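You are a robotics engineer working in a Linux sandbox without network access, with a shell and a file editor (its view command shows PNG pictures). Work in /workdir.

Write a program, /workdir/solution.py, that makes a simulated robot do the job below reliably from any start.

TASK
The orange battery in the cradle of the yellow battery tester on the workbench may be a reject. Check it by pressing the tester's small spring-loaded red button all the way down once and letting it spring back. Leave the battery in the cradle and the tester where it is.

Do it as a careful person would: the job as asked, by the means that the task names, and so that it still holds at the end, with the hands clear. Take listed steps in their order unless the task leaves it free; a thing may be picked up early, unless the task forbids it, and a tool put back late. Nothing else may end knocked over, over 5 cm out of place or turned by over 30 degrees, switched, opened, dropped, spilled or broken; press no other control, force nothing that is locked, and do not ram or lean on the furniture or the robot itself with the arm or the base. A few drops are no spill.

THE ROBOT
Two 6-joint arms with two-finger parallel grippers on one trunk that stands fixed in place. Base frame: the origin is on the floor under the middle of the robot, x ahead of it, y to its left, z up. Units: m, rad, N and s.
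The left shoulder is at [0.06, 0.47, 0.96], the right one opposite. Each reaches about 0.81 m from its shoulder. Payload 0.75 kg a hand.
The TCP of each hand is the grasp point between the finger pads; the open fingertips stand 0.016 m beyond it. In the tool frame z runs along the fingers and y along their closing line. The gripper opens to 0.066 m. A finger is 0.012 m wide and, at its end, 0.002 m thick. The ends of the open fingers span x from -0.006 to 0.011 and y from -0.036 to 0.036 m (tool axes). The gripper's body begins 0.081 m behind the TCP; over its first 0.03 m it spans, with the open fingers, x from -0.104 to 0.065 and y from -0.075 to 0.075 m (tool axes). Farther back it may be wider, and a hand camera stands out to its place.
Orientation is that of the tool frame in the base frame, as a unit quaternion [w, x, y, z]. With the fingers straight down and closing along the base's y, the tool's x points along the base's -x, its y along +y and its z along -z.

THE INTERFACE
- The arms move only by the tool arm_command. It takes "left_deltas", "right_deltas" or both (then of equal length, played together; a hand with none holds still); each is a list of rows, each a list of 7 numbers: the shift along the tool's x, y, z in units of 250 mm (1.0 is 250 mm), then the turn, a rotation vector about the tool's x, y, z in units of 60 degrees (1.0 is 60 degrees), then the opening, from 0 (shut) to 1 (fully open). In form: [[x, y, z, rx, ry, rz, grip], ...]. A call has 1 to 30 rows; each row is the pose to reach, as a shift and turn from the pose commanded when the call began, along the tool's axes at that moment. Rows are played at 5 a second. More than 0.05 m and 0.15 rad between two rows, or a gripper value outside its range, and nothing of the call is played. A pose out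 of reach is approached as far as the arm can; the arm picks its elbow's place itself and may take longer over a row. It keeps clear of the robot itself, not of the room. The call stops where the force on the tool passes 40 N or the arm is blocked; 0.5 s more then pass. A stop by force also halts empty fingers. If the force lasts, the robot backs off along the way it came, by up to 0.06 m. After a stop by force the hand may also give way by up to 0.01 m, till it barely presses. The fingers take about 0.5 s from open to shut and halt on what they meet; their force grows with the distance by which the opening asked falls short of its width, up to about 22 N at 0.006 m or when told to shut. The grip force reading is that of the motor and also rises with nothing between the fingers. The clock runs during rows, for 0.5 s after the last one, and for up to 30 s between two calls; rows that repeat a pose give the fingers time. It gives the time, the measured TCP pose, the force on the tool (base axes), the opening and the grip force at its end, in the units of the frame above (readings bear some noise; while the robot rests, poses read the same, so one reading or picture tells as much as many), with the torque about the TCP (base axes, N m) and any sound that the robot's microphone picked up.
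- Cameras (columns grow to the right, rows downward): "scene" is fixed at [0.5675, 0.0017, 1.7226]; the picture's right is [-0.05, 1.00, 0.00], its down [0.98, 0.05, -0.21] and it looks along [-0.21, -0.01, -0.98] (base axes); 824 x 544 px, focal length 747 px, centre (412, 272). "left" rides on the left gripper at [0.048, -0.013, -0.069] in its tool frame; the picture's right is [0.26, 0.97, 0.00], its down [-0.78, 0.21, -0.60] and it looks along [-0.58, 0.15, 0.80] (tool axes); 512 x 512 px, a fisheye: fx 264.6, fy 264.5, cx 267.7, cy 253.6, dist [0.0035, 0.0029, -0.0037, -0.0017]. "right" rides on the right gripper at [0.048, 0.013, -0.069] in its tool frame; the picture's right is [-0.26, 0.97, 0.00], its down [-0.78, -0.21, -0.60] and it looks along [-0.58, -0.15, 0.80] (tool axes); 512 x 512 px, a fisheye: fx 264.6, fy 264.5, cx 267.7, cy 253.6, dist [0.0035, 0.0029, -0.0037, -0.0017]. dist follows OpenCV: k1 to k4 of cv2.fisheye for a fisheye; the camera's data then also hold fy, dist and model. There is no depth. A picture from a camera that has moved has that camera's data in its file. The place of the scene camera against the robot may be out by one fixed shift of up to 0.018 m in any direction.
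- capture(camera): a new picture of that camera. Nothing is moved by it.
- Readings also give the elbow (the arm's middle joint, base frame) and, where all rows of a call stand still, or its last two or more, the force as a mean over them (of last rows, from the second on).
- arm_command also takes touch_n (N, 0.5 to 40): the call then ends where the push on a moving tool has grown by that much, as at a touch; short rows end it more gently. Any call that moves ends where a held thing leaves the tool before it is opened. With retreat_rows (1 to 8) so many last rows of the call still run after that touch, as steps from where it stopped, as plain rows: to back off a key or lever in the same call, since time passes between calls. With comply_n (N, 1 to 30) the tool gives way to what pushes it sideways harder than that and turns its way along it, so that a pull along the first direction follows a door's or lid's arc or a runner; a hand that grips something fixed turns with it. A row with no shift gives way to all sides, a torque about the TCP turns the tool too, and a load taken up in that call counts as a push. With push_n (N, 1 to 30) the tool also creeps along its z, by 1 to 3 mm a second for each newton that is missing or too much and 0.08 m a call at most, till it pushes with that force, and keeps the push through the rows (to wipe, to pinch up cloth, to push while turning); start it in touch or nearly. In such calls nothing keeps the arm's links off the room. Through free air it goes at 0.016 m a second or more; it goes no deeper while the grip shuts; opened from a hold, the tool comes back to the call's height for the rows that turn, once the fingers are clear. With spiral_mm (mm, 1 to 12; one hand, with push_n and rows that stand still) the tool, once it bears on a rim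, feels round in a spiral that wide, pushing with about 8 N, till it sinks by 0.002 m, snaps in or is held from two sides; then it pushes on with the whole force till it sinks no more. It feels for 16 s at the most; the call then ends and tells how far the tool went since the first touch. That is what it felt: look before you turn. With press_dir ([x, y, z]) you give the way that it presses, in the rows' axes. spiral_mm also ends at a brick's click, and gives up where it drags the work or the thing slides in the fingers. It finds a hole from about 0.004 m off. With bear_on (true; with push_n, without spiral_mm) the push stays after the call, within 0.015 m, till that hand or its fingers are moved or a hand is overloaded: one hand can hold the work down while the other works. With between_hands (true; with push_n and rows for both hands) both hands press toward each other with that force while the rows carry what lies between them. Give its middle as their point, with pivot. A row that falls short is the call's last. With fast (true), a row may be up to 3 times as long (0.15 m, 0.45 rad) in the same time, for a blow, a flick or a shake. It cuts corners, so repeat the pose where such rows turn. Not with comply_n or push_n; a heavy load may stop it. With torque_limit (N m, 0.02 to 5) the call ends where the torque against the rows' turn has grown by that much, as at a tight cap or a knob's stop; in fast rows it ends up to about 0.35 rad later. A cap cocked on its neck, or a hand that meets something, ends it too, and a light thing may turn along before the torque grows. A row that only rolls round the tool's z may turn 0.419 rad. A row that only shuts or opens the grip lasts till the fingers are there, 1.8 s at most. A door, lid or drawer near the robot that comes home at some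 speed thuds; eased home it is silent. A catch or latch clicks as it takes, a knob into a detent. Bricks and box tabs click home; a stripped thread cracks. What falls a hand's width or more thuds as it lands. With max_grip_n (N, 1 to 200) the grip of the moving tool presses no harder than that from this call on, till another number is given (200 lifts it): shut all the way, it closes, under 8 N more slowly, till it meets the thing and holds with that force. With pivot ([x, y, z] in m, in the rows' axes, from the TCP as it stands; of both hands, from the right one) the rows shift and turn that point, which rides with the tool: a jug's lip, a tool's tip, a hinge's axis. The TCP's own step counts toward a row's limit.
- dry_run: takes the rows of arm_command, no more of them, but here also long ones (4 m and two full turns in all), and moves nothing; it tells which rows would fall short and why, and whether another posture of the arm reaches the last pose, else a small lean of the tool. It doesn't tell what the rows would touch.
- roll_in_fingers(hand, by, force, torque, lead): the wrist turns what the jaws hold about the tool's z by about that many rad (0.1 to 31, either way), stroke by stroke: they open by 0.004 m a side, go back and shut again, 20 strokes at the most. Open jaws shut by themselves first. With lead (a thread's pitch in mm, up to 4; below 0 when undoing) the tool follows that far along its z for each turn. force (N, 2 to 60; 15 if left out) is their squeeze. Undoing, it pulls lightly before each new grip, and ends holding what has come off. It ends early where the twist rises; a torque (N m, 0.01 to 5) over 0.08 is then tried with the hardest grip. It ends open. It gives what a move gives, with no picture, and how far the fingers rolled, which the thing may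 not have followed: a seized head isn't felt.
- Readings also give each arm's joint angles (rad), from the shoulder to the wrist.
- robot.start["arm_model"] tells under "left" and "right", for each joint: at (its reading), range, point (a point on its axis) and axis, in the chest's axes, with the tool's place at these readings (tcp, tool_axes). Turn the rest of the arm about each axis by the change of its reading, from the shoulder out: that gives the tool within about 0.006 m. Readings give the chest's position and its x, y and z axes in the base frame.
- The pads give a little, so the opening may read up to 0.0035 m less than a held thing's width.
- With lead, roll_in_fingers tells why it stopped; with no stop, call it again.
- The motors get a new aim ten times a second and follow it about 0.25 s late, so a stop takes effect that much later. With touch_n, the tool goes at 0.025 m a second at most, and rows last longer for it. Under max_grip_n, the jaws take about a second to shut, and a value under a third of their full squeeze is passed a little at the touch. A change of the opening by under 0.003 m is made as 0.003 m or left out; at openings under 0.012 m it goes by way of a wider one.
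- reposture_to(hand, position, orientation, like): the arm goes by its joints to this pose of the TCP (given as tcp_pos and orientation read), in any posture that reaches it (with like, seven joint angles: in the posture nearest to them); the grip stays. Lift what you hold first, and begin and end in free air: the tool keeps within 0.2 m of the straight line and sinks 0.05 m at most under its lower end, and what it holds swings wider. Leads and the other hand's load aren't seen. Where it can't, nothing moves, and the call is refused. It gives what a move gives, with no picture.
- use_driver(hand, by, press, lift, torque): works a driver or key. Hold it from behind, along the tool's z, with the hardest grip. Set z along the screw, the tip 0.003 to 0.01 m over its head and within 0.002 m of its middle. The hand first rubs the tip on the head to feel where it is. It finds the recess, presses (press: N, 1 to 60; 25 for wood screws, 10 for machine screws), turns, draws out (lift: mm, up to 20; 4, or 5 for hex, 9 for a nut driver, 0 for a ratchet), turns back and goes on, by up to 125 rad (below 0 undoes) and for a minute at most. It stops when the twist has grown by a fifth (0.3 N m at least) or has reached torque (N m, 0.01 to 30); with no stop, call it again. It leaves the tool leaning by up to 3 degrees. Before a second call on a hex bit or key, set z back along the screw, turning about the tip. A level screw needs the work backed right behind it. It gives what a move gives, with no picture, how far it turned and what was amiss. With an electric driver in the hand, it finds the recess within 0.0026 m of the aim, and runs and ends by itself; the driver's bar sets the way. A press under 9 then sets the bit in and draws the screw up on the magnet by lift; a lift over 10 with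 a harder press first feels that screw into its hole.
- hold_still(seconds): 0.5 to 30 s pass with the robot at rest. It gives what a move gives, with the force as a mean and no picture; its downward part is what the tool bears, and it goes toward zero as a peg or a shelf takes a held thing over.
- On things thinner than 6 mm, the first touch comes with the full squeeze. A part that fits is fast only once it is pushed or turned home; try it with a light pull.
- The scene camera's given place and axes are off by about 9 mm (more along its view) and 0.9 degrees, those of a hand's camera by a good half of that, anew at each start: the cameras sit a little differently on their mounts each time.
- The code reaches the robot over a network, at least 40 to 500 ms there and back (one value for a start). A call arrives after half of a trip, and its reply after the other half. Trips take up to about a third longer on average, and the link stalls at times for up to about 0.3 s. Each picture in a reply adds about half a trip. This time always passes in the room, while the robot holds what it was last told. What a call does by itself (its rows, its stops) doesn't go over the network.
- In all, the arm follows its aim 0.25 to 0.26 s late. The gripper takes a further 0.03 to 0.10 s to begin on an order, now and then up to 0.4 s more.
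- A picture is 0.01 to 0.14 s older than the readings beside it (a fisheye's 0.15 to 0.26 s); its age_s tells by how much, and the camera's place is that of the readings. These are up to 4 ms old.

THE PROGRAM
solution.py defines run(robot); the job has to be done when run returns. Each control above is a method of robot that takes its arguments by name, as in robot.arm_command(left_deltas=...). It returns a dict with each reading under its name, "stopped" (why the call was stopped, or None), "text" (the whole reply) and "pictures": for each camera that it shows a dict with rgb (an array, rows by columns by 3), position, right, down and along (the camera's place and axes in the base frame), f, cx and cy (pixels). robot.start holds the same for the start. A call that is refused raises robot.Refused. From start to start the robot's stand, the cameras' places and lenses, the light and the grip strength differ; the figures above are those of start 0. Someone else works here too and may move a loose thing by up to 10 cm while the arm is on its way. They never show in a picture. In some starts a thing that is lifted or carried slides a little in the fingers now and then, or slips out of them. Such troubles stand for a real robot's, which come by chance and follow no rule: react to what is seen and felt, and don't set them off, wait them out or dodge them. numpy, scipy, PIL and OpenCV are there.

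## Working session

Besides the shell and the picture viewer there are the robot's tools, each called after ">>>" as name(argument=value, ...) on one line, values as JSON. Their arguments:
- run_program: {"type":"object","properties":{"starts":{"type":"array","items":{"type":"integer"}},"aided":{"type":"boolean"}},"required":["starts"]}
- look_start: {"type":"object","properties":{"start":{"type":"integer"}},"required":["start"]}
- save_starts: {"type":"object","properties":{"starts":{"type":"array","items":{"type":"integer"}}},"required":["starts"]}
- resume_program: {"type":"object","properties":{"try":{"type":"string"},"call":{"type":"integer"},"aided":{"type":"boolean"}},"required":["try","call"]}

Start 0 reads:
time_s: 0.0
left_tcp_pos: [0.2728, 0.0991, 1.0926]
left_orientation: [-0.004, 0.0, 1.0, 0.006]
left_ft_force: [-0.3, 0.3, -0.1]
left_wrist_torque: [-0.02, 0.0, 0.01]
left_opening: 0.0661
left_gripper_force: 0.1
left_joint angles: [1.051, 0.265, 0.0, 1.108, 0.0, 1.782, 1.049]
left_elbow: [0.128, 0.3518, 1.2339]
right_tcp_pos: [0.2609, -0.1259, 1.0942]
right_orientation: [-0.003, -0.001, 1.0, -0.003]
right_ft_force: [-0.5, 0.2, -0.5]
right_wrist_torque: [-0.03, 0.02, 0.0]
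right_opening: 0.0661
right_gripper_force: 0.1
right_joint angles: [1.04, 0.15, 0.0, 1.265, 0.003, 1.735, 1.038]
right_elbow: [0.113, -0.38, 1.248]
chest position: [-0.0001, 0.0001, 0.96]
chest axes: [[1.0, 0.0004, 0.0], [-0.0004, 1.0, 0.0], [0.0, 0.0, 1.0]]
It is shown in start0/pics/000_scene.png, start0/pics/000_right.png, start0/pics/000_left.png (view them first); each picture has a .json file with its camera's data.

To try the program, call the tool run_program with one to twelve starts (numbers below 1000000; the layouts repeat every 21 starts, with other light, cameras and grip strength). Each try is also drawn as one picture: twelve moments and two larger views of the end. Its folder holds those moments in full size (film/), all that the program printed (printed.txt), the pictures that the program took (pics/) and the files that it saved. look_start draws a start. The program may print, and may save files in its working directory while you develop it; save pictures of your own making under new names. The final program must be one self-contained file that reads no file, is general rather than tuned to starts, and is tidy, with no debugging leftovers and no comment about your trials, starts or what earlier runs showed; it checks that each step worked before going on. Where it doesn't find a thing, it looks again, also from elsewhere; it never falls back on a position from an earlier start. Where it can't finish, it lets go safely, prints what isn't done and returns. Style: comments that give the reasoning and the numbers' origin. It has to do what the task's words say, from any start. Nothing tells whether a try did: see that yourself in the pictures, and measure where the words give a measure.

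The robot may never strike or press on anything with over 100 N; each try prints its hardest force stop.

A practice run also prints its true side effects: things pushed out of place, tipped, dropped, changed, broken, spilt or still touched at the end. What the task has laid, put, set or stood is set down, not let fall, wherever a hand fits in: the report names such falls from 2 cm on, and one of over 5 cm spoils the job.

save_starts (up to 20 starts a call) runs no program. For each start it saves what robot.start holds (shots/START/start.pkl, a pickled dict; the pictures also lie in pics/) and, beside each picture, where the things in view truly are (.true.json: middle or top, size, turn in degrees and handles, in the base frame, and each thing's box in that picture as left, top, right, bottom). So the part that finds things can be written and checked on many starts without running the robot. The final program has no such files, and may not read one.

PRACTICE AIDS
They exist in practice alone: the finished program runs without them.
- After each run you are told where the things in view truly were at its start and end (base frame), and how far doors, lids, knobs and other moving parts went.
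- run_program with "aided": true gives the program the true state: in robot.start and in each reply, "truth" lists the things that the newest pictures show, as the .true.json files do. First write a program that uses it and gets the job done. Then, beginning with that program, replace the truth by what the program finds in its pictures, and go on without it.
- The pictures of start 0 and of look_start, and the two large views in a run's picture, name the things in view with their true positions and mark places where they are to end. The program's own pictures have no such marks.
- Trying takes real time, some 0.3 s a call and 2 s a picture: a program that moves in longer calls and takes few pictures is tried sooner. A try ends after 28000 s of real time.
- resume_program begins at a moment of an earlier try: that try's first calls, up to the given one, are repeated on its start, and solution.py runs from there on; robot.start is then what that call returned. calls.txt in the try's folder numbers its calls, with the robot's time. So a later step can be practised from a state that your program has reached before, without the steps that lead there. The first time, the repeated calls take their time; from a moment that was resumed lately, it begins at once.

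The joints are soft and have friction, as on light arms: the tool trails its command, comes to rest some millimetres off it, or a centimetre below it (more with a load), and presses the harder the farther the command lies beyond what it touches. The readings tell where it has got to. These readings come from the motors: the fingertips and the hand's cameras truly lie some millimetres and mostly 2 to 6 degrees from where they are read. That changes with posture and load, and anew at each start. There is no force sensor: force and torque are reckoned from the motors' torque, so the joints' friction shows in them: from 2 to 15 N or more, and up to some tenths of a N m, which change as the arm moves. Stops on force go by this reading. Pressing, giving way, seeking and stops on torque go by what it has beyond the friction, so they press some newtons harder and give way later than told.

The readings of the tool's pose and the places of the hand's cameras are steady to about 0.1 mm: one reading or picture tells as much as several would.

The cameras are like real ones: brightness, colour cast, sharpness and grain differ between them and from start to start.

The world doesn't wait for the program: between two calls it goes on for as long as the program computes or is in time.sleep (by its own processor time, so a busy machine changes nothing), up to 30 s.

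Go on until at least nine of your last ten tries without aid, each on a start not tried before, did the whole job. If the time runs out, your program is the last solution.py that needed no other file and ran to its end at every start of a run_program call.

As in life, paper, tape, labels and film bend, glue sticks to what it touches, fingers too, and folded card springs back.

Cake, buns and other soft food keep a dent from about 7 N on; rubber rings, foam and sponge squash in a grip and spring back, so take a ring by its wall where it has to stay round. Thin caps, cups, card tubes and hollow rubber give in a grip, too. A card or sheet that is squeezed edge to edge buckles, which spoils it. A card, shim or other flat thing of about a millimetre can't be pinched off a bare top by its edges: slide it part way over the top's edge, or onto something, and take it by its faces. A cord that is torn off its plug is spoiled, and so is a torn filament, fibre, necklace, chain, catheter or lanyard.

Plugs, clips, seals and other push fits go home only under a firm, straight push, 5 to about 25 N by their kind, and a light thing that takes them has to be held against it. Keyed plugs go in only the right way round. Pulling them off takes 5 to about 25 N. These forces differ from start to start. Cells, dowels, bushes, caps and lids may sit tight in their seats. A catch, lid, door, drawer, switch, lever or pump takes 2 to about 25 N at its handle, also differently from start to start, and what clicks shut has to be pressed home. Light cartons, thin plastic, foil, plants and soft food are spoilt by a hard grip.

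```bash
cd /workdir && ls -laR . | head -50 && cat start0/pics/*.json; nproc; python3 -c "import cv2, scipy, numpy; print(cv2.__version__, scipy.__version__, numpy.__version__)"
```

```text
.:
total 16
drwxr-xr-x  4 agent agent 4096 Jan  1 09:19 .
drwxr-xr-x 22 root  root  4096 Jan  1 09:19 ..
drwxr-xr-x  2 agent agent 4096 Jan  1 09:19 pics
drwxr-xr-x  3 agent agent 4096 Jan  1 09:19 start0

./pics:
total 8
drwxr-xr-x 2 agent agent 4096 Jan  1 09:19 .
drwxr-xr-x 4 agent agent 4096 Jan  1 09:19 ..

./start0:
total 12
drwxr-xr-x 3 agent agent 4096 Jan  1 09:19 .
drwxr-xr-x 4 agent agent 4096 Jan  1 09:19 ..
drwxr-xr-x 2 agent agent 4096 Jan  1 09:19 pics

./start0/pics:
total 1304
drwxr-xr-x 2 agent agent   4096 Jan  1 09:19 .
drwxr-xr-x 3 agent agent   4096 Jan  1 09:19 ..
-rw-r--r-- 1 agent agent    274 Jan  1  1970 000_left.json
-rw-r--r-- 1 agent agent 391462 Jan  1  1970 000_left.png
-rw-r--r-- 1 agent agent    276 Jan  1  1970 000_right.json
-rw-r--r-- 1 agent agent 334976 Jan  1  1970 000_right.png
-rw-r--r-- 1 agent agent    195 Jan  1  1970 000_scene.json
-rw-r--r-- 1 agent agent 585104 Jan  1  1970 000_scene.png
{"position": [0.2251, 0.0854, 1.1633], "right": [-0.2569, 0.9663, 0.0132], "down": [0.7788, 0.1989, 0.595], "along": [0.5723, 0.1631, -0.8037], "f": 264.6, "cx": 267.7, "cy": 253.6, "fy": 264.5, "dist": [0.0035, 0.0029, -0.0037, -0.0017], "model": "fisheye", "age_s": 0.233}{"position": [0.2135, -0.1125, 1.1627], "right": [0.2532, 0.9674, -0.0084], "down": [0.7801, -0.1991, 0.593], "along": [0.572, -0.1568, -0.8051], "f": 264.6, "cx": 267.7, "cy": 253.6, "fy": 264.5, "dist": [0.0035, 0.0029, -0.0037, -0.0017], "model": "fisheye", "age_s": 0.193}{"position": [0.5675, 0.0017, 1.7226], "right": [-0.0476, 0.9989, 0.0], "down": [0.9764, 0.0466, -0.2107], "along":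 [-0.2105, -0.01, -0.9775], "f": 747.3, "cx": 412.0, "cy": 272.0, "age_s": 0.09}2
4.12.0 1.16.1 2.3.5
```

View /workdir/start0/pics/000_scene.png

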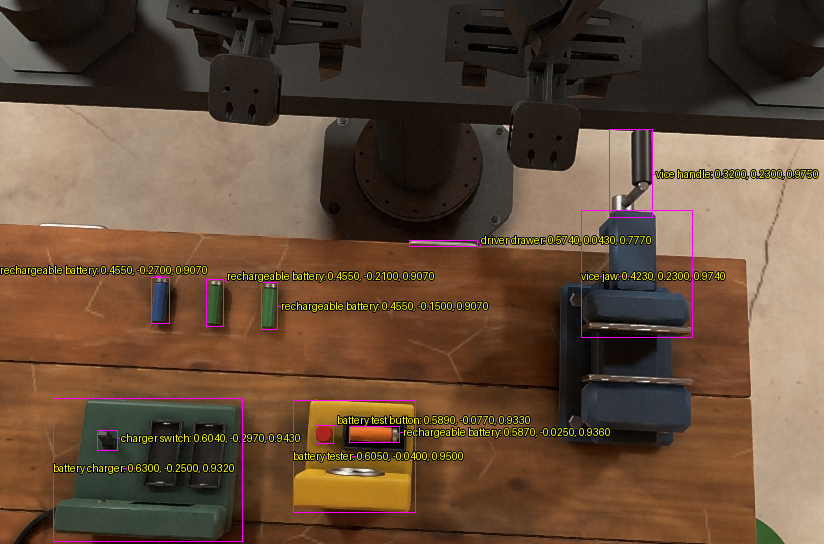

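View /workdir/start0/pics/000_right.png

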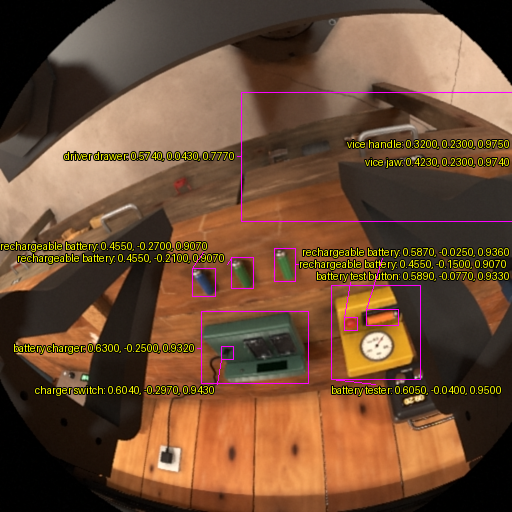

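View /workdir/start0/pics/000_left.png

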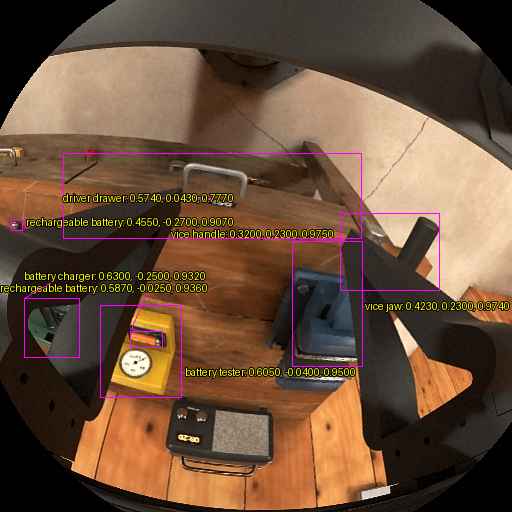

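>>> save_starts(starts=[0,1,2,3,4,5,6,7,8,9,10,11,12,13,14,15,16,17,18,19])

```text
shots/0: start.pkl, pics/000_scene.true.json, pics/000_right.true.json, pics/000_left.true.json
shots/1: start.pkl, pics/000_scene.true.json, pics/000_right.true.json, pics/000_left.true.json
shots/2: start.pkl, pics/000_scene.true.json, pics/000_right.true.json, pics/000_left.true.json
shots/3: start.pkl, pics/000_scene.true.json, pics/000_right.true.json, pics/000_left.true.json
shots/4: start.pkl, pics/000_scene.true.json, pics/000_right.true.json, pics/000_left.true.json
shots/5: start.pkl, pics/000_scene.true.json, pics/000_right.true.json, pics/000_left.true.json
shots/6: start.pkl, pics/000_scene.true.json, pics/000_right.true.json, pics/000_left.true.json
shots/7: start.pkl, pics/000_scene.true.json, pics/000_right.true.json, pics/000_left.true.json
shots/8: start.pkl, pics/000_scene.true.json, pics/000_right.true.json, pics/000_left.true.json
shots/9: start.pkl, pics/000_scene.true.json, pics/000_right.true.json, pics/000_left.true.json
shots/10: start.pkl, pics/000_scene.true.json, pics/000_right.true.json, pics/000_left.true.json
shots/11: start.pkl, pics/000_scene.true.json, pics/000_right.true.json, pics/000_left.true.json
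shots/12: start.pkl, pics/000_scene.true.json, pics/000_right.true.json, pics/000_left.true.json
shots/13: start.pkl, pics/000_scene.true.json, pics/000_right.true.json, pics/000_left.true.json
shots/14: start.pkl, pics/000_scene.true.json, pics/000_right.true.json, pics/000_left.true.json
shots/15: start.pkl, pics/000_scene.true.json, pics/000_right.true.json, pics/000_left.true.json
shots/16: start.pkl, pics/000_scene.true.json, pics/000_right.true.json, pics/000_left.true.json
shots/17: start.pkl, pics/000_scene.true.json, pics/000_right.true.json, pics/000_left.true.json
shots/18: start.pkl, pics/000_scene.true.json, pics/000_right.true.json, pics/000_left.true.json
shots/19: start.pkl, pics/000_scene.true.json, pics/000_right.true.json, pics/000_left.true.json
```

>>> save_starts(starts=[20,21,22,23,24,25,26,27,28,29,30,31,32,33,34,35,36,37,38,39])

```text
shots/20: start.pkl, pics/000_scene.true.json, pics/000_right.true.json, pics/000_left.true.json
shots/21: start.pkl, pics/000_scene.true.json, pics/000_right.true.json, pics/000_left.true.json
shots/22: start.pkl, pics/000_scene.true.json, pics/000_right.true.json, pics/000_left.true.json
shots/23: start.pkl, pics/000_scene.true.json, pics/000_right.true.json, pics/000_left.true.json
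shots/24: start.pkl, pics/000_scene.true.json, pics/000_right.true.json, pics/000_left.true.json
shots/25: start.pkl, pics/000_scene.true.json, pics/000_right.true.json, pics/000_left.true.json
shots/26: start.pkl, pics/000_scene.true.json, pics/000_right.true.json, pics/000_left.true.json
shots/27: start.pkl, pics/000_scene.true.json, pics/000_right.true.json, pics/000_left.true.json
shots/28: start.pkl, pics/000_scene.true.json, pics/000_right.true.json, pics/000_left.true.json
shots/29: start.pkl, pics/000_scene.true.json, pics/000_right.true.json, pics/000_left.true.json
shots/30: start.pkl, pics/000_scene.true.json, pics/000_right.true.json, pics/000_left.true.json
shots/31: start.pkl, pics/000_scene.true.json, pics/000_right.true.json, pics/000_left.true.json
shots/32: start.pkl, pics/000_scene.true.json, pics/000_right.true.json, pics/000_left.true.json
shots/33: start.pkl, pics/000_scene.true.json, pics/000_right.true.json, pics/000_left.true.json
shots/34: start.pkl, pics/000_scene.true.json, pics/000_right.true.json, pics/000_left.true.json
shots/35: start.pkl, pics/000_scene.true.json, pics/000_right.true.json, pics/000_left.true.json
shots/36: start.pkl, pics/000_scene.true.json, pics/000_right.true.json, pics/000_left.true.json
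shots/37: start.pkl, pics/000_scene.true.json, pics/000_right.true.json, pics/000_left.true.json
shots/38: start.pkl, pics/000_scene.true.json, pics/000_right.true.json, pics/000_left.true.json
shots/39: start.pkl, pics/000_scene.true.json, pics/000_right.true.json, pics/000_left.true.json
```

```bash
cd /workdir && ls -R shots/0 && cat shots/0/pics/000_scene.true.json && python3 -c "
import pickle
d=pickle.load(open('shots/0/start.pkl','rb'))
for k,v in d.items():
    if k=='pictures':
        for c,p in v.items(): print(c,{a:(b if a!='rgb' else b.shape) for a,b in p.items()})
    else: print(k,':',v)
"
```

```text
shots/0:
pics
start.pkl

shots/0/pics:
000_left.json
000_left.png
000_left.true.json
000_right.json
000_right.png
000_right.true.json
000_scene.json
000_scene.png
000_scene.true.json
{"time_s": 0.0, "things": [{"name": "battery test button", "centre": [0.589, -0.077, 0.933], "handles": [[0.589, -0.077, 0.938]], "moves": "slides", "axis": [0.0, 0.0, -1.0], "now": -0.0, "shut_open": [0.0, 0.005], "box": [315, 425, 333, 443]}, {"name": "vice handle", "centre": [0.32, 0.23, 0.975], "handles": [[0.3, 0.23, 1.008]], "moves": "turns", "axis": [1.0, 0.0, 0.0], "pivot": [0.335, 0.23, 0.94], "now": 0.0, "shut_open": [0.0, 360.0], "box": [609, 129, 652, 217]}, {"name": "vice jaw", "centre": [0.423, 0.23, 0.974], "moves": "slides", "axis": [1.0, 0.0, 0.0], "now": 0.0, "shut_open": [0.0, 0.043], "box": [581, 210, 692, 337]}, {"name": "rechargeable battery", "centre": [0.455, -0.15, 0.907], "size": [0.05, 0.014, 0.014], "yaw": -180.0, "tilt": 0, "foot_top_z": [0.9, 0.914], "box": [261, 282, 277, 329]}, {"name": "rechargeable battery", "centre": [0.455, -0.21, 0.907], "size": [0.05, 0.014, 0.014], "yaw": -180.0, "tilt": 0, "foot_top_z": [0.9, 0.914], "box": [206, 279, 223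, 326]}, {"name": "rechargeable battery", "centre": [0.455, -0.27, 0.907], "size": [0.05, 0.014, 0.014], "yaw": -180.0, "tilt": 0, "foot_top_z": [0.9, 0.914], "box": [151, 277, 169, 323]}, {"name": "rechargeable battery", "centre": [0.587, -0.025, 0.936], "size": [0.05, 0.014, 0.014], "yaw": 90.0, "tilt": 0, "foot_top_z": [0.929, 0.943], "box": [349, 426, 399, 442]}, {"name": "battery tester", "centre": [0.605, -0.04, 0.95], "size": [0.11, 0.1, 0.1], "yaw": -90.0, "tilt": 0, "foot_top_z": [0.9, 1.0], "box": [293, 400, 415, 512]}, {"name": "charger switch", "centre": [0.604, -0.297, 0.943], "handles": [[0.602, -0.297, 0.947]], "moves": "turns", "axis": [0.0, 1.0, 0.0], "pivot": [0.61, -0.297, 0.929], "now": -0.0, "shut_open": [0.0, 50.0], "box": [97, 430, 117, 450]}, {"name": "battery charger", "centre": [0.63, -0.25, 0.932], "size": [0.16, 0.13, 0.065], "yaw": -90.0, "tilt": 0, "foot_top_z": [0.9, 0.965], "box": [53, 398, 242, 541]}, {"name": "driver drawer", "centre": [0.574, 0.043, 0.777], "handles": [[0.351, 0.043, 0.79]], "moves": "slides", "axis": [-1.0, 0.0, 0.0], "now": 0.0, "shut_open": [0.0, 0.33], "box": [409, 240, 477, 246]}]}stopped : None
text : time_s: 0.0
left_tcp_pos: [0.2728, 0.0991, 1.0926]
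left_orientation: [-0.004, 0.0, 1.0, 0.006]
left_ft_force: [-0.3, 0.3, -0.1]
left_wrist_torque: [-0.02, 0.0, 0.01]
left_opening: 0.0661
left_gripper_force: 0.1
left_joint angles: [1.051, 0.265, 0.0, 1.108, 0.0, 1.782, 1.049]
left_elbow: [0.128, 0.3518, 1.2339]
right_tcp_pos: [0.2609, -0.1259, 1.0942]
right_orientation: [-0.003, -0.001, 1.0, -0.003]
right_ft_force: [-0.5, 0.2, -0.5]
right_wrist_torque: [-0.03, 0.02, 0.0]
right_opening: 0.0661
right_gripper_force: 0.1
right_joint angles: [1.04, 0.15, 0.0, 1.265, 0.003, 1.735, 1.038]
right_elbow: [0.113, -0.38, 1.248]
chest position: [-0.0001, 0.0001, 0.96]
chest axes: [[1.0, 0.0004, 0.0], [-0.0004, 1.0, 0.0], [0.0, 0.0, 1.0]]
time_s : 0.0
left_tcp_pos : [0.2728, 0.0991, 1.0926]
left_orientation : [-0.004, 0.0, 1.0, 0.006]
left_ft_force : [-0.3, 0.3, -0.1]
left_wrist_torque : [-0.02, 0.0, 0.01]
left_opening : 0.0661
left_gripper_force : 0.1
left_joint angles : [1.051, 0.265, 0.0, 1.108, 0.0, 1.782, 1.049]
left_elbow : [0.128, 0.3518, 1.2339]
right_tcp_pos : [0.2609, -0.1259, 1.0942]
right_orientation : [-0.003, -0.001, 1.0, -0.003]
right_ft_force : [-0.5, 0.2, -0.5]
right_wrist_torque : [-0.03, 0.02, 0.0]
right_opening : 0.0661
right_gripper_force : 0.1
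right_joint angles : [1.04, 0.15, 0.0, 1.265, 0.003, 1.735, 1.038]
right_elbow : [0.113, -0.38, 1.248]
chest position : [-0.0001, 0.0001, 0.96]
chest axes : [[1.0, 0.0004, 0.0], [-0.0004, 1.0, 0.0], [0.0, 0.0, 1.0]]
scene {'position': array([5.6750e-01, 1.7000e-03, 1.7226e+00]), 'right': array([-0.0476,  0.9989,  0.    ]), 'down': array([ 0.9764,  0.0466, -0.2107]), 'along': array([-0.2105, -0.01  , -0.9775]), 'f': 747.3, 'cx': 412.0, 'cy': 272.0, 'age_s': 0.09, 'rgb': (544, 824, 3)}
right {'position': array([ 0.2135, -0.1125,  1.1627]), 'right': array([ 0.2532,  0.9674, -0.0084]), 'down': array([ 0.7801, -0.1991,  0.593 ]), 'along': array([ 0.572 , -0.1568, -0.8051]), 'f': 264.6, 'cx': 267.7, 'cy': 253.6, 'fy': 264.5, 'dist': array([ 0.0035,  0.0029, -0.0037, -0.0017]), 'model': 'fisheye', 'age_s': 0.193, 'rgb': (512, 512, 3)}
left {'position': array([0.2251, 0.0854, 1.1633]), 'right': array([-0.2569,  0.9663,  0.0132]), 'down': array([0.7788, 0.1989, 0.595 ]), 'along': array([ 0.5723,  0.1631, -0.8037]), 'f': 264.6, 'cx': 267.7, 'cy': 253.6, 'fy': 264.5, 'dist': array([ 0.0035,  0.0029, -0.0037, -0.0017]), 'model': 'fisheye', 'age_s': 0.233, 'rgb': (512, 512, 3)}
arm_model : {'left': {'at': [1.04999, 0.26546, 0.0, 1.10881, -0.00017, 1.78146, 1.04894], 'range': [[-3.05433, 3.05433], [-1.81514, 1.22173], [0.0, 0.0], [0.03491, 3.10669], [-3.05433, 3.05433], [-1.8326, 2.19911], [-3.05433, 3.05433]], 'point': [[0.06, 0.47, -0.048], [0.06, 0.47, 0.0], [0.06, 0.47, 0.0], [0.1278, 0.3519, 0.2739], [0.2253, 0.1817, 0.3129], [0.2741, 0.0966, 0.3324], [0.2734, 0.0979, 0.2277]], 'axis': [[0.0, 0.0, -1.0], [0.8674, 0.4975, 0.0], [0.0, 0.0, 0.0], [0.8674, 0.4975, 0.0], [-0.488, 0.8508, -0.1952], [0.8674, 0.4975, 0.0001], [0.007, -0.0124, 0.9999]], 'slides': [False, False, False, False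, False, False, False], 'tcp': [0.2728, 0.0991, 0.1327], 'tool_axes': [[-1.0, 0.0002, 0.0062], [0.0002, 0.9999, 0.0124], [-0.0062, 0.0124, -0.9999]]}, 'right': {'at': [1.04074, 0.15045, 0.0, 1.26606, 0.00384, 1.73521, 1.03882], 'range': [[-3.05433, 3.05433], [-1.81514, 1.22173], [0.0, 0.0], [0.03491, 3.10669], [-3.05433, 3.05433], [-1.8326, 2.19911], [-3.05433, 3.05433]], 'point': [[0.06, -0.47, -0.0481], [0.06, -0.47, 0.0], [0.06, -0.47, 0.0], [0.1125, -0.3804, 0.2877], [0.2124, -0.2099, 0.3184], [0.2623, -0.1246, 0.3338], [0.2615, -0.1254, 0.2291]], 'axis': [[0.0, 0.0, 1.0], [-0.8628, 0.5055, 0.0], [0.0, 0.0, 0.0], [-0.8628, 0.5055, 0.0], [0.4995, 0.8526, 0.1537], [-0.8631, 0.505, 0.0038], [-0.0083, -0.0068, -0.9999]], 'slides': [False, False, False, False, False, False, False], 'tcp': [0.2608, -0.126, 0.1341], 'tool_axes': [[-1.0, -0.0017, 0.0075], [-0.0018, 1.0, -0.0067], [-0.0075, -0.0068, -0.9999]]}}
```

```bash
cd /workdir && cat > summ.py <<'E'
import pickle,json,numpy as np,cv2
ims=[]
for s in range(40):
    d=pickle.load(open(f'shots/{s}/start.pkl','rb'))
    t=json.load(open(f'shots/{s}/pics/000_scene.true.json'))['things']
    for c in ('left','right'):
        for x in json.load(open(f'shots/{s}/pics/000_{c}.true.json'))['things']:
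            if not any(y['name']==x['name'] for y in t): t.append(dict(x,cam=c))
    b=[x for x in t if x['name']=='battery test button']
    te=[x for x in t if x['name']=='battery tester']
    sc=d['pictures']['scene']
    print(s,[ (x['handles'],x['shut_open'],x['box'],x.get('cam')) for x in b],[(x['centre'],x['size'],x['yaw']) for x in te],sc['position'],sc['f'],sc['rgb'].shape,d['left_tcp_pos'],d['right_tcp_pos'],d['chest position'])
    print('    ',sorted(set(x['name'] for x in t)))
    im=sc['rgb'][:,:,::-1].copy()
    im=cv2.resize(im,(618,408),interpolation=cv2.INTER_AREA)
    cv2.putText(im,str(s),(5,25),0,1,(255,255,255),2)
    ims.append(im)
for k in range(0,40,9):
    g=ims[k:k+9]
    while len(g)<9: g.append(np.zeros_like(ims[0]))
    cv2.imwrite(f'm{k//9}.png',np.vstack([np.hstack(g[i*3:i*3+3]) for i in range(3)]))
E
python3 summ.py
```

```text
0 [([[0.589, -0.077, 0.938]], [0.0, 0.005], [315, 425, 333, 443], None)] [([0.605, -0.04, 0.95], [0.11, 0.1, 0.1], -90.0)] [5.6750e-01 1.7000e-03 1.7226e+00] 747.3 (544, 824, 3) [0.2728, 0.0991, 1.0926] [0.2609, -0.1259, 1.0942] [-0.0001, 0.0001, 0.96]
     ['battery charger', 'battery test button', 'battery tester', 'charger switch', 'driver drawer', 'rechargeable battery', 'vice handle', 'vice jaw']
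1 [([[0.589, -0.027, 0.938]], [0.0, 0.005], [421, 451, 439, 469], None)] [([0.605, 0.01, 0.95], [0.11, 0.1, 0.1], -90.0)] [ 0.5672 -0.031   1.7135] 747.3 (544, 824, 3) [0.2729, 0.0988, 1.0931] [0.2621, -0.1242, 1.0943] [0.0, 0.0, 0.9601]
     ['battery charger', 'battery test button', 'battery tester', 'charger switch', 'driver drawer', 'rechargeable battery', 'sanding block', 'vice handle', 'vice jaw']
2 [([[0.639, -0.027, 0.938]], [0.0, 0.005], [578, 397, 597, 416], None)] [([0.655, 0.01, 0.95], [0.11, 0.1, 0.1], -90.0)] [ 0.4901 -0.2548  1.6923] 747.3 (544, 824, 3) [0.262, 0.1244, 1.0939] [0.2679, -0.1114, 1.0936] [0.0001, -0.0001, 0.9601]
     ['battery test button', 'battery tester', 'charger switch', 'rechargeable battery', 'vice handle', 'vice jaw']
3 [([[0.589, -0.077, 0.938]], [0.0, 0.005], [389, 214, 405, 232], None)] [([0.605, -0.04, 0.95], [0.11, 0.1, 0.1], -90.0)] [ 0.3687 -0.0202  1.7287] 747.3 (544, 824, 3) [0.2713, 0.103, 1.1213] [0.2996, -0.1895, 1.1408] [-0.0, -0.0, 0.9601]
     ['battery charger', 'battery test button', 'battery tester', 'charger switch', 'rechargeable battery', 'sanding block', 'vice handle', 'vice jaw']
4 [([[0.589, -0.027, 0.938]], [0.0, 0.005], [258, 349, 277, 368], None)] [([0.605, 0.01, 0.95], [0.11, 0.1, 0.1], -90.0)] [0.4902 0.1706 1.6872] 747.3 (544, 824, 3) [0.2706, 0.1045, 1.1315] [0.3026, -0.1843, 1.0946] [-0.0001, 0.0001, 0.9601]
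     ['battery charger', 'battery test button', 'battery tester', 'charger switch', 'rechargeable battery', 'sanding block', 'vice handle', 'vice jaw']
5 [([[0.639, -0.027, 0.938]], [0.0, 0.005], [262, 378, 280, 395], None)] [([0.655, 0.01, 0.95], [0.11, 0.1, 0.1], -90.0)] [0.5354 0.0914 1.732 ] 747.3 (544, 824, 3) [0.2762, 0.0891, 1.0933] [0.2644, -0.1188, 1.0933] [-0.0001, 0.0001, 0.96]
     ['battery test button', 'battery tester', 'charger switch', 'rechargeable battery', 'vice handle', 'vice jaw']
6 [([[0.589, -0.077, 0.938]], [0.0, 0.005], [317, 225, 334, 243], None)] [([0.605, -0.04, 0.95], [0.11, 0.1, 0.1], -90.0)] [0.3655 0.0248 1.7167] 747.3 (544, 824, 3) [0.2768, 0.0873, 1.0928] [0.304, -0.1819, 1.094] [-0.0001, -0.0, 0.9601]
     ['battery charger', 'battery test button', 'battery tester', 'charger switch', 'driver drawer', 'rechargeable battery', 'sanding block', 'vice handle', 'vice jaw']
7 [([[0.589, -0.027, 0.938]], [0.0, 0.005], [441, 471, 459, 490], None)] [([0.605, 0.01, 0.95], [0.11, 0.1, 0.1], -90.0)] [ 0.5504 -0.042   1.7141] 747.3 (544, 824, 3) [0.2707, 0.1048, 1.0931] [0.3126, -0.1673, 1.094] [0.0, -0.0001, 0.96]
     ['battery charger', 'battery test button', 'battery tester', 'charger switch', 'driver drawer', 'rechargeable battery', 'sanding block', 'vice handle', 'vice jaw']
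8 [([[0.639, -0.027, 0.938]], [0.0, 0.005], [343, 460, 359, 477], None)] [] [0.5779 0.029  1.7383] 654.8 (544, 824, 3) [0.2616, 0.1262, 1.0934] [0.2624, -0.1238, 1.0936] [-0.0002, -0.0002, 0.9599]
     ['battery test button', 'charger switch', 'rechargeable battery', 'vice handle', 'vice jaw']
9 [([[0.589, -0.077, 0.938]], [0.0, 0.005], [500, 401, 513, 414], None)] [([0.605, -0.04, 0.95], [0.11, 0.1, 0.1], -90.0)] [ 0.7038 -0.313   1.9991] 747.3 (544, 824, 3) [0.2759, 0.0897, 1.0933] [0.3056, -0.1795, 1.1253] [-0.0, 0.0001, 0.96]
     ['battery charger', 'battery test button', 'battery tester', 'charger switch', 'driver drawer', 'rechargeable battery', 'sanding block', 'vice handle', 'vice jaw']
10 [([[0.589, -0.027, 0.938]], [0.0, 0.005], [476, 458, 494, 476], None)] [([0.605, 0.01, 0.95], [0.11, 0.1, 0.1], -90.0)] [ 0.5562 -0.0909  1.7118] 747.3 (544, 824, 3) [0.2712, 0.104, 1.0931] [0.3042, -0.1807, 1.1195] [-0.0001, 0.0, 0.96]
     ['battery charger', 'battery test button', 'battery tester', 'charger switch', 'driver drawer', 'rechargeable battery', 'sanding block', 'vice handle', 'vice jaw']
11 [([[0.639, -0.027, 0.938]], [0.0, 0.005], [479, 459, 498, 478], None)] [([0.655, 0.01, 0.95], [0.11, 0.1, 0.1], -90.0)] [ 0.5561 -0.0505  1.7391] 747.3 (544, 824, 3) [0.2763, 0.0865, 1.0929] [0.2636, -0.1215, 1.0941] [0.0001, 0.0001, 0.96]
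     ['battery test button', 'battery tester', 'charger switch', 'rechargeable battery', 'vice handle', 'vice jaw']
12 [([[0.589, -0.077, 0.938]], [0.0, 0.005], [383, 430, 400, 448], None)] [([0.605, -0.04, 0.95], [0.11, 0.1, 0.1], -90.0)] [ 0.5224 -0.0411  1.7198] 747.3 (544, 824, 3) [0.2726, 0.1009, 1.094] [0.2932, -0.1982, 1.1232] [-0.0001, 0.0001, 0.9599]
     ['battery charger', 'battery test button', 'battery tester', 'charger switch', 'driver drawer', 'rechargeable battery', 'sanding block', 'vice handle', 'vice jaw']
13 [([[0.589, -0.027, 0.938]], [0.0, 0.005], [392, 464, 410, 483], None)] [([0.605, 0.01, 0.95], [0.11, 0.1, 0.1], -90.0)] [ 0.5317 -0.0073  1.722 ] 747.3 (544, 824, 3) [0.264, 0.1217, 1.0941] [0.2682, -0.1102, 1.0937] [0.0001, -0.0001, 0.9599]
     ['battery charger', 'battery test button', 'battery tester', 'charger switch', 'driver drawer', 'rechargeable battery', 'vice handle', 'vice jaw']
14 [([[0.639, -0.027, 0.938]], [0.0, 0.005], [360, 466, 379, 486], None)] [([0.655, 0.01, 0.95], [0.11, 0.1, 0.1], -90.0)] [0.6055 0.0106 1.7295] 747.3 (544, 824, 3) [0.2722, 0.1011, 1.0931] [0.2693, -0.1088, 1.0942] [0.0002, 0.0001, 0.96]
     ['battery test button', 'battery tester', 'charger switch', 'rechargeable battery', 'vice handle', 'vice jaw']
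15 [([[0.589, -0.027, 0.938]], [0.0, 0.005], [293, 398, 313, 418], None)] [([0.605, 0.01, 0.95], [0.11, 0.1, 0.1], -90.0)] [0.5051 0.1897 1.673 ] 747.3 (544, 824, 3) [0.2787, 0.08, 1.0929] [0.3101, -0.1718, 1.0945] [0.0, -0.0, 0.96]
     ['battery charger', 'battery test button', 'battery tester', 'charger switch', 'driver drawer', 'rechargeable battery', 'sanding block', 'vice handle', 'vice jaw']
16 [([[0.639, -0.027, 0.938]], [0.0, 0.005], [268, 310, 285, 327], None)] [([0.655, 0.01, 0.95], [0.11, 0.1, 0.1], -90.0)] [0.4926 0.116  1.738 ] 747.3 (544, 824, 3) [0.2689, 0.1092, 1.0931] [0.2721, -0.1003, 1.0929] [0.0, -0.0002, 0.9599]
     ['battery test button', 'battery tester', 'charger switch', 'rechargeable battery', 'vice handle', 'vice jaw']
17 [([[0.589, -0.027, 0.938]], [0.0, 0.005], [325, 410, 343, 428], None)] [([0.605, 0.01, 0.95], [0.11, 0.1, 0.1], -90.0)] [0.5258 0.03   1.7244] 747.3 (544, 824, 3) [0.2637, 0.1211, 1.0939] [0.2678, -0.1118, 1.0938] [0.0001, -0.0, 0.9597]
     ['battery charger', 'battery test button', 'battery tester', 'charger switch', 'driver drawer', 'rechargeable battery', 'vice handle', 'vice jaw']
18 [([[0.639, -0.027, 0.938]], [0.0, 0.005], [239, 426, 259, 446], None)] [([0.655, 0.01, 0.95], [0.11, 0.1, 0.1], -90.0)] [0.568  0.1891 1.6882] 747.3 (544, 824, 3) [0.2784, 0.0824, 1.0934] [0.3041, -0.1817, 1.0947] [-0.0001, -0.0, 0.9599]
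     ['battery charger', 'battery test button', 'battery tester', 'charger switch', 'rechargeable battery', 'sanding block', 'vice handle', 'vice jaw']
19 [([[0.589, -0.027, 0.938]], [0.0, 0.005], [448, 443, 466, 461], None)] [([0.605, 0.01, 0.95], [0.11, 0.1, 0.1], -90.0)] [ 0.5292 -0.0717  1.7161] 747.3 (544, 824, 3) [0.2686, 0.1104, 1.0929] [0.2701, -0.1057, 1.0939] [-0.0001, -0.0, 0.96]
     ['battery charger', 'battery test button', 'battery tester', 'charger switch', 'driver drawer', 'rechargeable battery', 'vice handle', 'vice jaw']
20 [([[0.639, -0.027, 0.938]], [0.0, 0.005], [267, 371, 285, 388], None)] [([0.655, 0.01, 0.95], [0.11, 0.1, 0.1], -90.0)] [0.5111 0.0455 1.7403] 747.3 (544, 824, 3) [0.2797, 0.0769, 1.0926] [0.2655, -0.1159, 1.0938] [0.0001, -0.0001, 0.9599]
     ['battery test button', 'battery tester', 'charger switch', 'rechargeable battery', 'vice handle', 'vice jaw']
21 [([[0.589, -0.077, 0.938]], [0.0, 0.005], [528, 423, 547, 443], None)] [([0.605, -0.04, 0.95], [0.11, 0.1, 0.1], -90.0)] [ 0.5013 -0.2647  1.6848] 747.3 (544, 824, 3) [0.2788, 0.0803, 1.0927] [0.2942, -0.1969, 1.1482] [-0.0001, 0.0001, 0.9601]
     ['battery charger', 'battery test button', 'battery tester', 'charger switch', 'driver drawer', 'rechargeable battery', 'sanding block', 'vice handle', 'vice jaw']
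22 [([[0.589, -0.027, 0.938]], [0.0, 0.005], [543, 404, 562, 424], None)] [([0.605, 0.01, 0.95], [0.11, 0.1, 0.1], -90.0)] [ 0.5056 -0.2234  1.6902] 747.3 (544, 824, 3) [0.2788, 0.0803, 1.0929] [0.2635, -0.1214, 1.0943] [0.0, -0.0, 0.9599]
     ['battery charger', 'battery test button', 'battery tester', 'charger switch', 'driver drawer', 'rechargeable battery', 'sanding block', 'vice handle', 'vice jaw']
23 [([[0.639, -0.027, 0.938]], [0.0, 0.005], [477, 439, 495, 457], None)] [([0.655, 0.01, 0.95], [0.11, 0.1, 0.1], -90.0)] [ 0.5882 -0.0839  1.7275] 747.3 (544, 824, 3) [0.2798, 0.0775, 1.093] [0.2665, -0.1149, 1.0936] [0.0001, 0.0001, 0.9599]
     ['battery test button', 'battery tester', 'charger switch', 'rechargeable battery', 'vice handle', 'vice jaw']
24 [([[0.589, -0.077, 0.938]], [0.0, 0.005], [495, 433, 514, 452], None)] [([0.605, -0.04, 0.95], [0.11, 0.1, 0.1], -90.0)] [ 0.5246 -0.1439  1.7146] 747.3 (544, 824, 3) [0.2767, 0.0873, 1.0938] [0.2998, -0.1889, 1.0944] [-0.0002, 0.0001, 0.9601]
     ['battery charger', 'battery test button', 'battery tester', 'charger switch', 'driver drawer', 'rechargeable battery', 'sanding block', 'vice handle', 'vice jaw']
25 [([[0.589, -0.027, 0.938]], [0.0, 0.005], [406, 461, 423, 479], None)] [([0.605, 0.01, 0.95], [0.11, 0.1, 0.1], -90.0)] [ 0.5326 -0.0052  1.7182] 706.2 (544, 824, 3) [0.2753, 0.0931, 1.1261] [0.2642, -0.1209, 1.1308] [0.0001, -0.0001, 0.96]
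     ['battery charger', 'battery test button', 'battery tester', 'charger switch', 'rechargeable battery', 'vice handle', 'vice jaw']
26 [([[0.639, -0.027, 0.938]], [0.0, 0.005], [519, 404, 537, 421], None)] [([0.655, 0.01, 0.95], [0.11, 0.1, 0.1], -90.0)] [ 0.5207 -0.0627  1.7403] 747.3 (544, 824, 3) [0.2782, 0.0828, 1.1194] [0.2662, -0.1144, 1.0936] [-0.0003, 0.0, 0.96]
     ['battery test button', 'battery tester', 'charger switch', 'rechargeable battery', 'vice handle', 'vice jaw']
27 [([[0.589, -0.077, 0.938]], [0.0, 0.005], [359, 447, 377, 465], None)] [([0.605, -0.04, 0.95], [0.11, 0.1, 0.1], -90.0)] [ 0.5615 -0.0286  1.7147] 747.3 (544, 824, 3) [0.2715, 0.1022, 1.0929] [0.3081, -0.1751, 1.0935] [0.0001, -0.0, 0.96]
     ['battery charger', 'battery test button', 'battery tester', 'charger switch', 'driver drawer', 'rechargeable battery', 'sanding block', 'vice handle', 'vice jaw']
28 [([[0.589, -0.027, 0.938]], [0.0, 0.005], [468, 470, 487, 489], None)] [([0.605, 0.01, 0.95], [0.11, 0.1, 0.1], -90.0)] [ 0.5901 -0.0926  1.7023] 747.3 (544, 824, 3) [0.2755, 0.0911, 1.0927] [0.3111, -0.1703, 1.1247] [-0.0, -0.0001, 0.9599]
     ['battery charger', 'battery test button', 'battery tester', 'charger switch', 'driver drawer', 'rechargeable battery', 'sanding block', 'vice handle', 'vice jaw']
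29 [([[0.639, -0.027, 0.938]], [0.0, 0.005], [409, 452, 426, 470], None)] [([0.655, 0.01, 0.95], [0.11, 0.1, 0.1], -90.0)] [ 0.5909 -0.0246  1.7271] 746.3 (544, 824, 3) [0.2781, 0.084, 1.1241] [0.3037, -0.1814, 1.0937] [-0.0002, -0.0001, 0.9601]
     ['battery charger', 'battery test button', 'battery tester', 'charger switch', 'rechargeable battery', 'sanding block', 'vice handle', 'vice jaw']
30 [([[0.589, -0.077, 0.938]], [0.0, 0.005], [384, 383, 401, 400], None)] [([0.605, -0.04, 0.95], [0.11, 0.1, 0.1], -90.0)] [ 0.482  -0.0639  1.7251] 747.3 (544, 824, 3) [0.2736, 0.097, 1.0934] [0.3128, -0.1668, 1.0941] [0.0001, -0.0001, 0.96]
     ['battery charger', 'battery test button', 'battery tester', 'charger switch', 'driver drawer', 'rechargeable battery', 'sanding block', 'vice handle', 'vice jaw']
31 [([[0.589, -0.027, 0.938]], [0.0, 0.005], [388, 448, 407, 467], None)] [([0.605, 0.01, 0.95], [0.11, 0.1, 0.1], -90.0)] [ 0.6203 -0.0021  1.6972] 747.3 (544, 824, 3) [0.2686, 0.1112, 1.0932] [0.3066, -0.1762, 1.094] [0.0001, -0.0, 0.96]
     ['battery charger', 'battery test button', 'battery tester', 'charger switch', 'driver drawer', 'rechargeable battery', 'sanding block', 'vice handle', 'vice jaw']
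32 [([[0.639, -0.027, 0.938]], [0.0, 0.005], [342, 478, 360, 496], None)] [([0.655, 0.01, 0.95], [0.11, 0.1, 0.1], -90.0)] [0.604  0.0331 1.7311] 735.5 (544, 824, 3) [0.2658, 0.1152, 1.0929] [0.2694, -0.1086, 1.1139] [-0.0001, -0.0001, 0.9601]
     ['battery test button', 'battery tester', 'charger switch', 'rechargeable battery', 'vice handle', 'vice jaw']
33 [([[0.589, -0.077, 0.938]], [0.0, 0.005], [318, 448, 336, 467], None)] [([0.605, -0.04, 0.95], [0.11, 0.1, 0.1], -90.0)] [ 0.5422 -0.0031  1.7194] 747.3 (544, 824, 3) [0.2714, 0.1042, 1.1179] [0.3115, -0.1677, 1.094] [-0.0001, -0.0, 0.96]
     ['battery charger', 'battery test button', 'battery tester', 'charger switch', 'rechargeable battery', 'sanding block', 'vice handle', 'vice jaw']
34 [([[0.589, -0.027, 0.938]], [0.0, 0.005], [401, 426, 420, 445], None)] [([0.605, 0.01, 0.95], [0.11, 0.1, 0.1], -90.0)] [ 0.6032 -0.0324  1.7001] 747.3 (544, 824, 3) [0.2797, 0.0768, 1.0933] [0.3107, -0.17, 1.1217] [0.0, 0.0, 0.9599]
     ['battery charger', 'battery test button', 'battery tester', 'charger switch', 'driver drawer', 'rechargeable battery', 'sanding block', 'vice handle', 'vice jaw']
35 [([[0.639, -0.027, 0.938]], [0.0, 0.005], [333, 221, 350, 239], None)] [([0.655, 0.01, 0.95], [0.11, 0.1, 0.1], -90.0)] [0.4154 0.0517 1.7414] 747.3 (544, 824, 3) [0.2655, 0.1167, 1.0936] [0.3082, -0.1754, 1.0941] [-0.0001, 0.0, 0.9601]
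     ['battery charger', 'battery test button', 'battery tester', 'charger switch', 'rechargeable battery', 'sanding block', 'vice handle', 'vice jaw']
36 [([[0.589, -0.027, 0.938]], [0.0, 0.005], [257, 423, 276, 442], None)] [([0.605, 0.01, 0.95], [0.11, 0.1, 0.1], -90.0)] [0.5357 0.1599 1.6902] 747.3 (544, 824, 3) [0.2787, 0.0809, 1.0934] [0.2691, -0.1082, 1.0938] [-0.0001, 0.0, 0.9599]
     ['battery charger', 'battery test button', 'battery tester', 'charger switch', 'driver drawer', 'rechargeable battery', 'sanding block', 'vice handle', 'vice jaw']
37 [([[0.639, -0.027, 0.938]], [0.0, 0.005], [223, 370, 242, 389], None)] [([0.655, 0.01, 0.95], [0.11, 0.1, 0.1], -90.0)] [0.5224 0.2568 1.7012] 747.3 (544, 824, 3) [0.2621, 0.125, 1.093] [0.2696, -0.1068, 1.0931] [-0.0001, 0.0, 0.9601]
     ['battery test button', 'battery tester', 'charger switch', 'rechargeable battery', 'vice handle', 'vice jaw']
38 [([[0.589, -0.027, 0.938]], [0.0, 0.005], [388, 450, 406, 468], None)] [([0.605, 0.01, 0.95], [0.11, 0.1, 0.1], -90.0)] [ 0.537  -0.0271  1.7148] 747.3 (544, 824, 3) [0.2771, 0.0872, 1.0932] [0.3038, -0.1828, 1.094] [0.0, 0.0, 0.9598]
     ['battery charger', 'battery test button', 'battery tester', 'charger switch', 'driver drawer', 'rechargeable battery', 'sanding block', 'vice handle', 'vice jaw']
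39 [([[0.639, -0.027, 0.938]], [0.0, 0.005], [528, 385, 547, 403], None)] [([0.655, 0.01, 0.95], [0.11, 0.1, 0.1], -90.0)] [ 0.5485 -0.1383  1.7276] 747.3 (544, 824, 3) [0.2759, 0.0899, 1.1221] [0.2683, -0.1097, 1.1228] [0.0001, 0.0, 0.96]
     ['battery test button', 'battery tester', 'rechargeable battery', 'vice handle', 'vice jaw']
```

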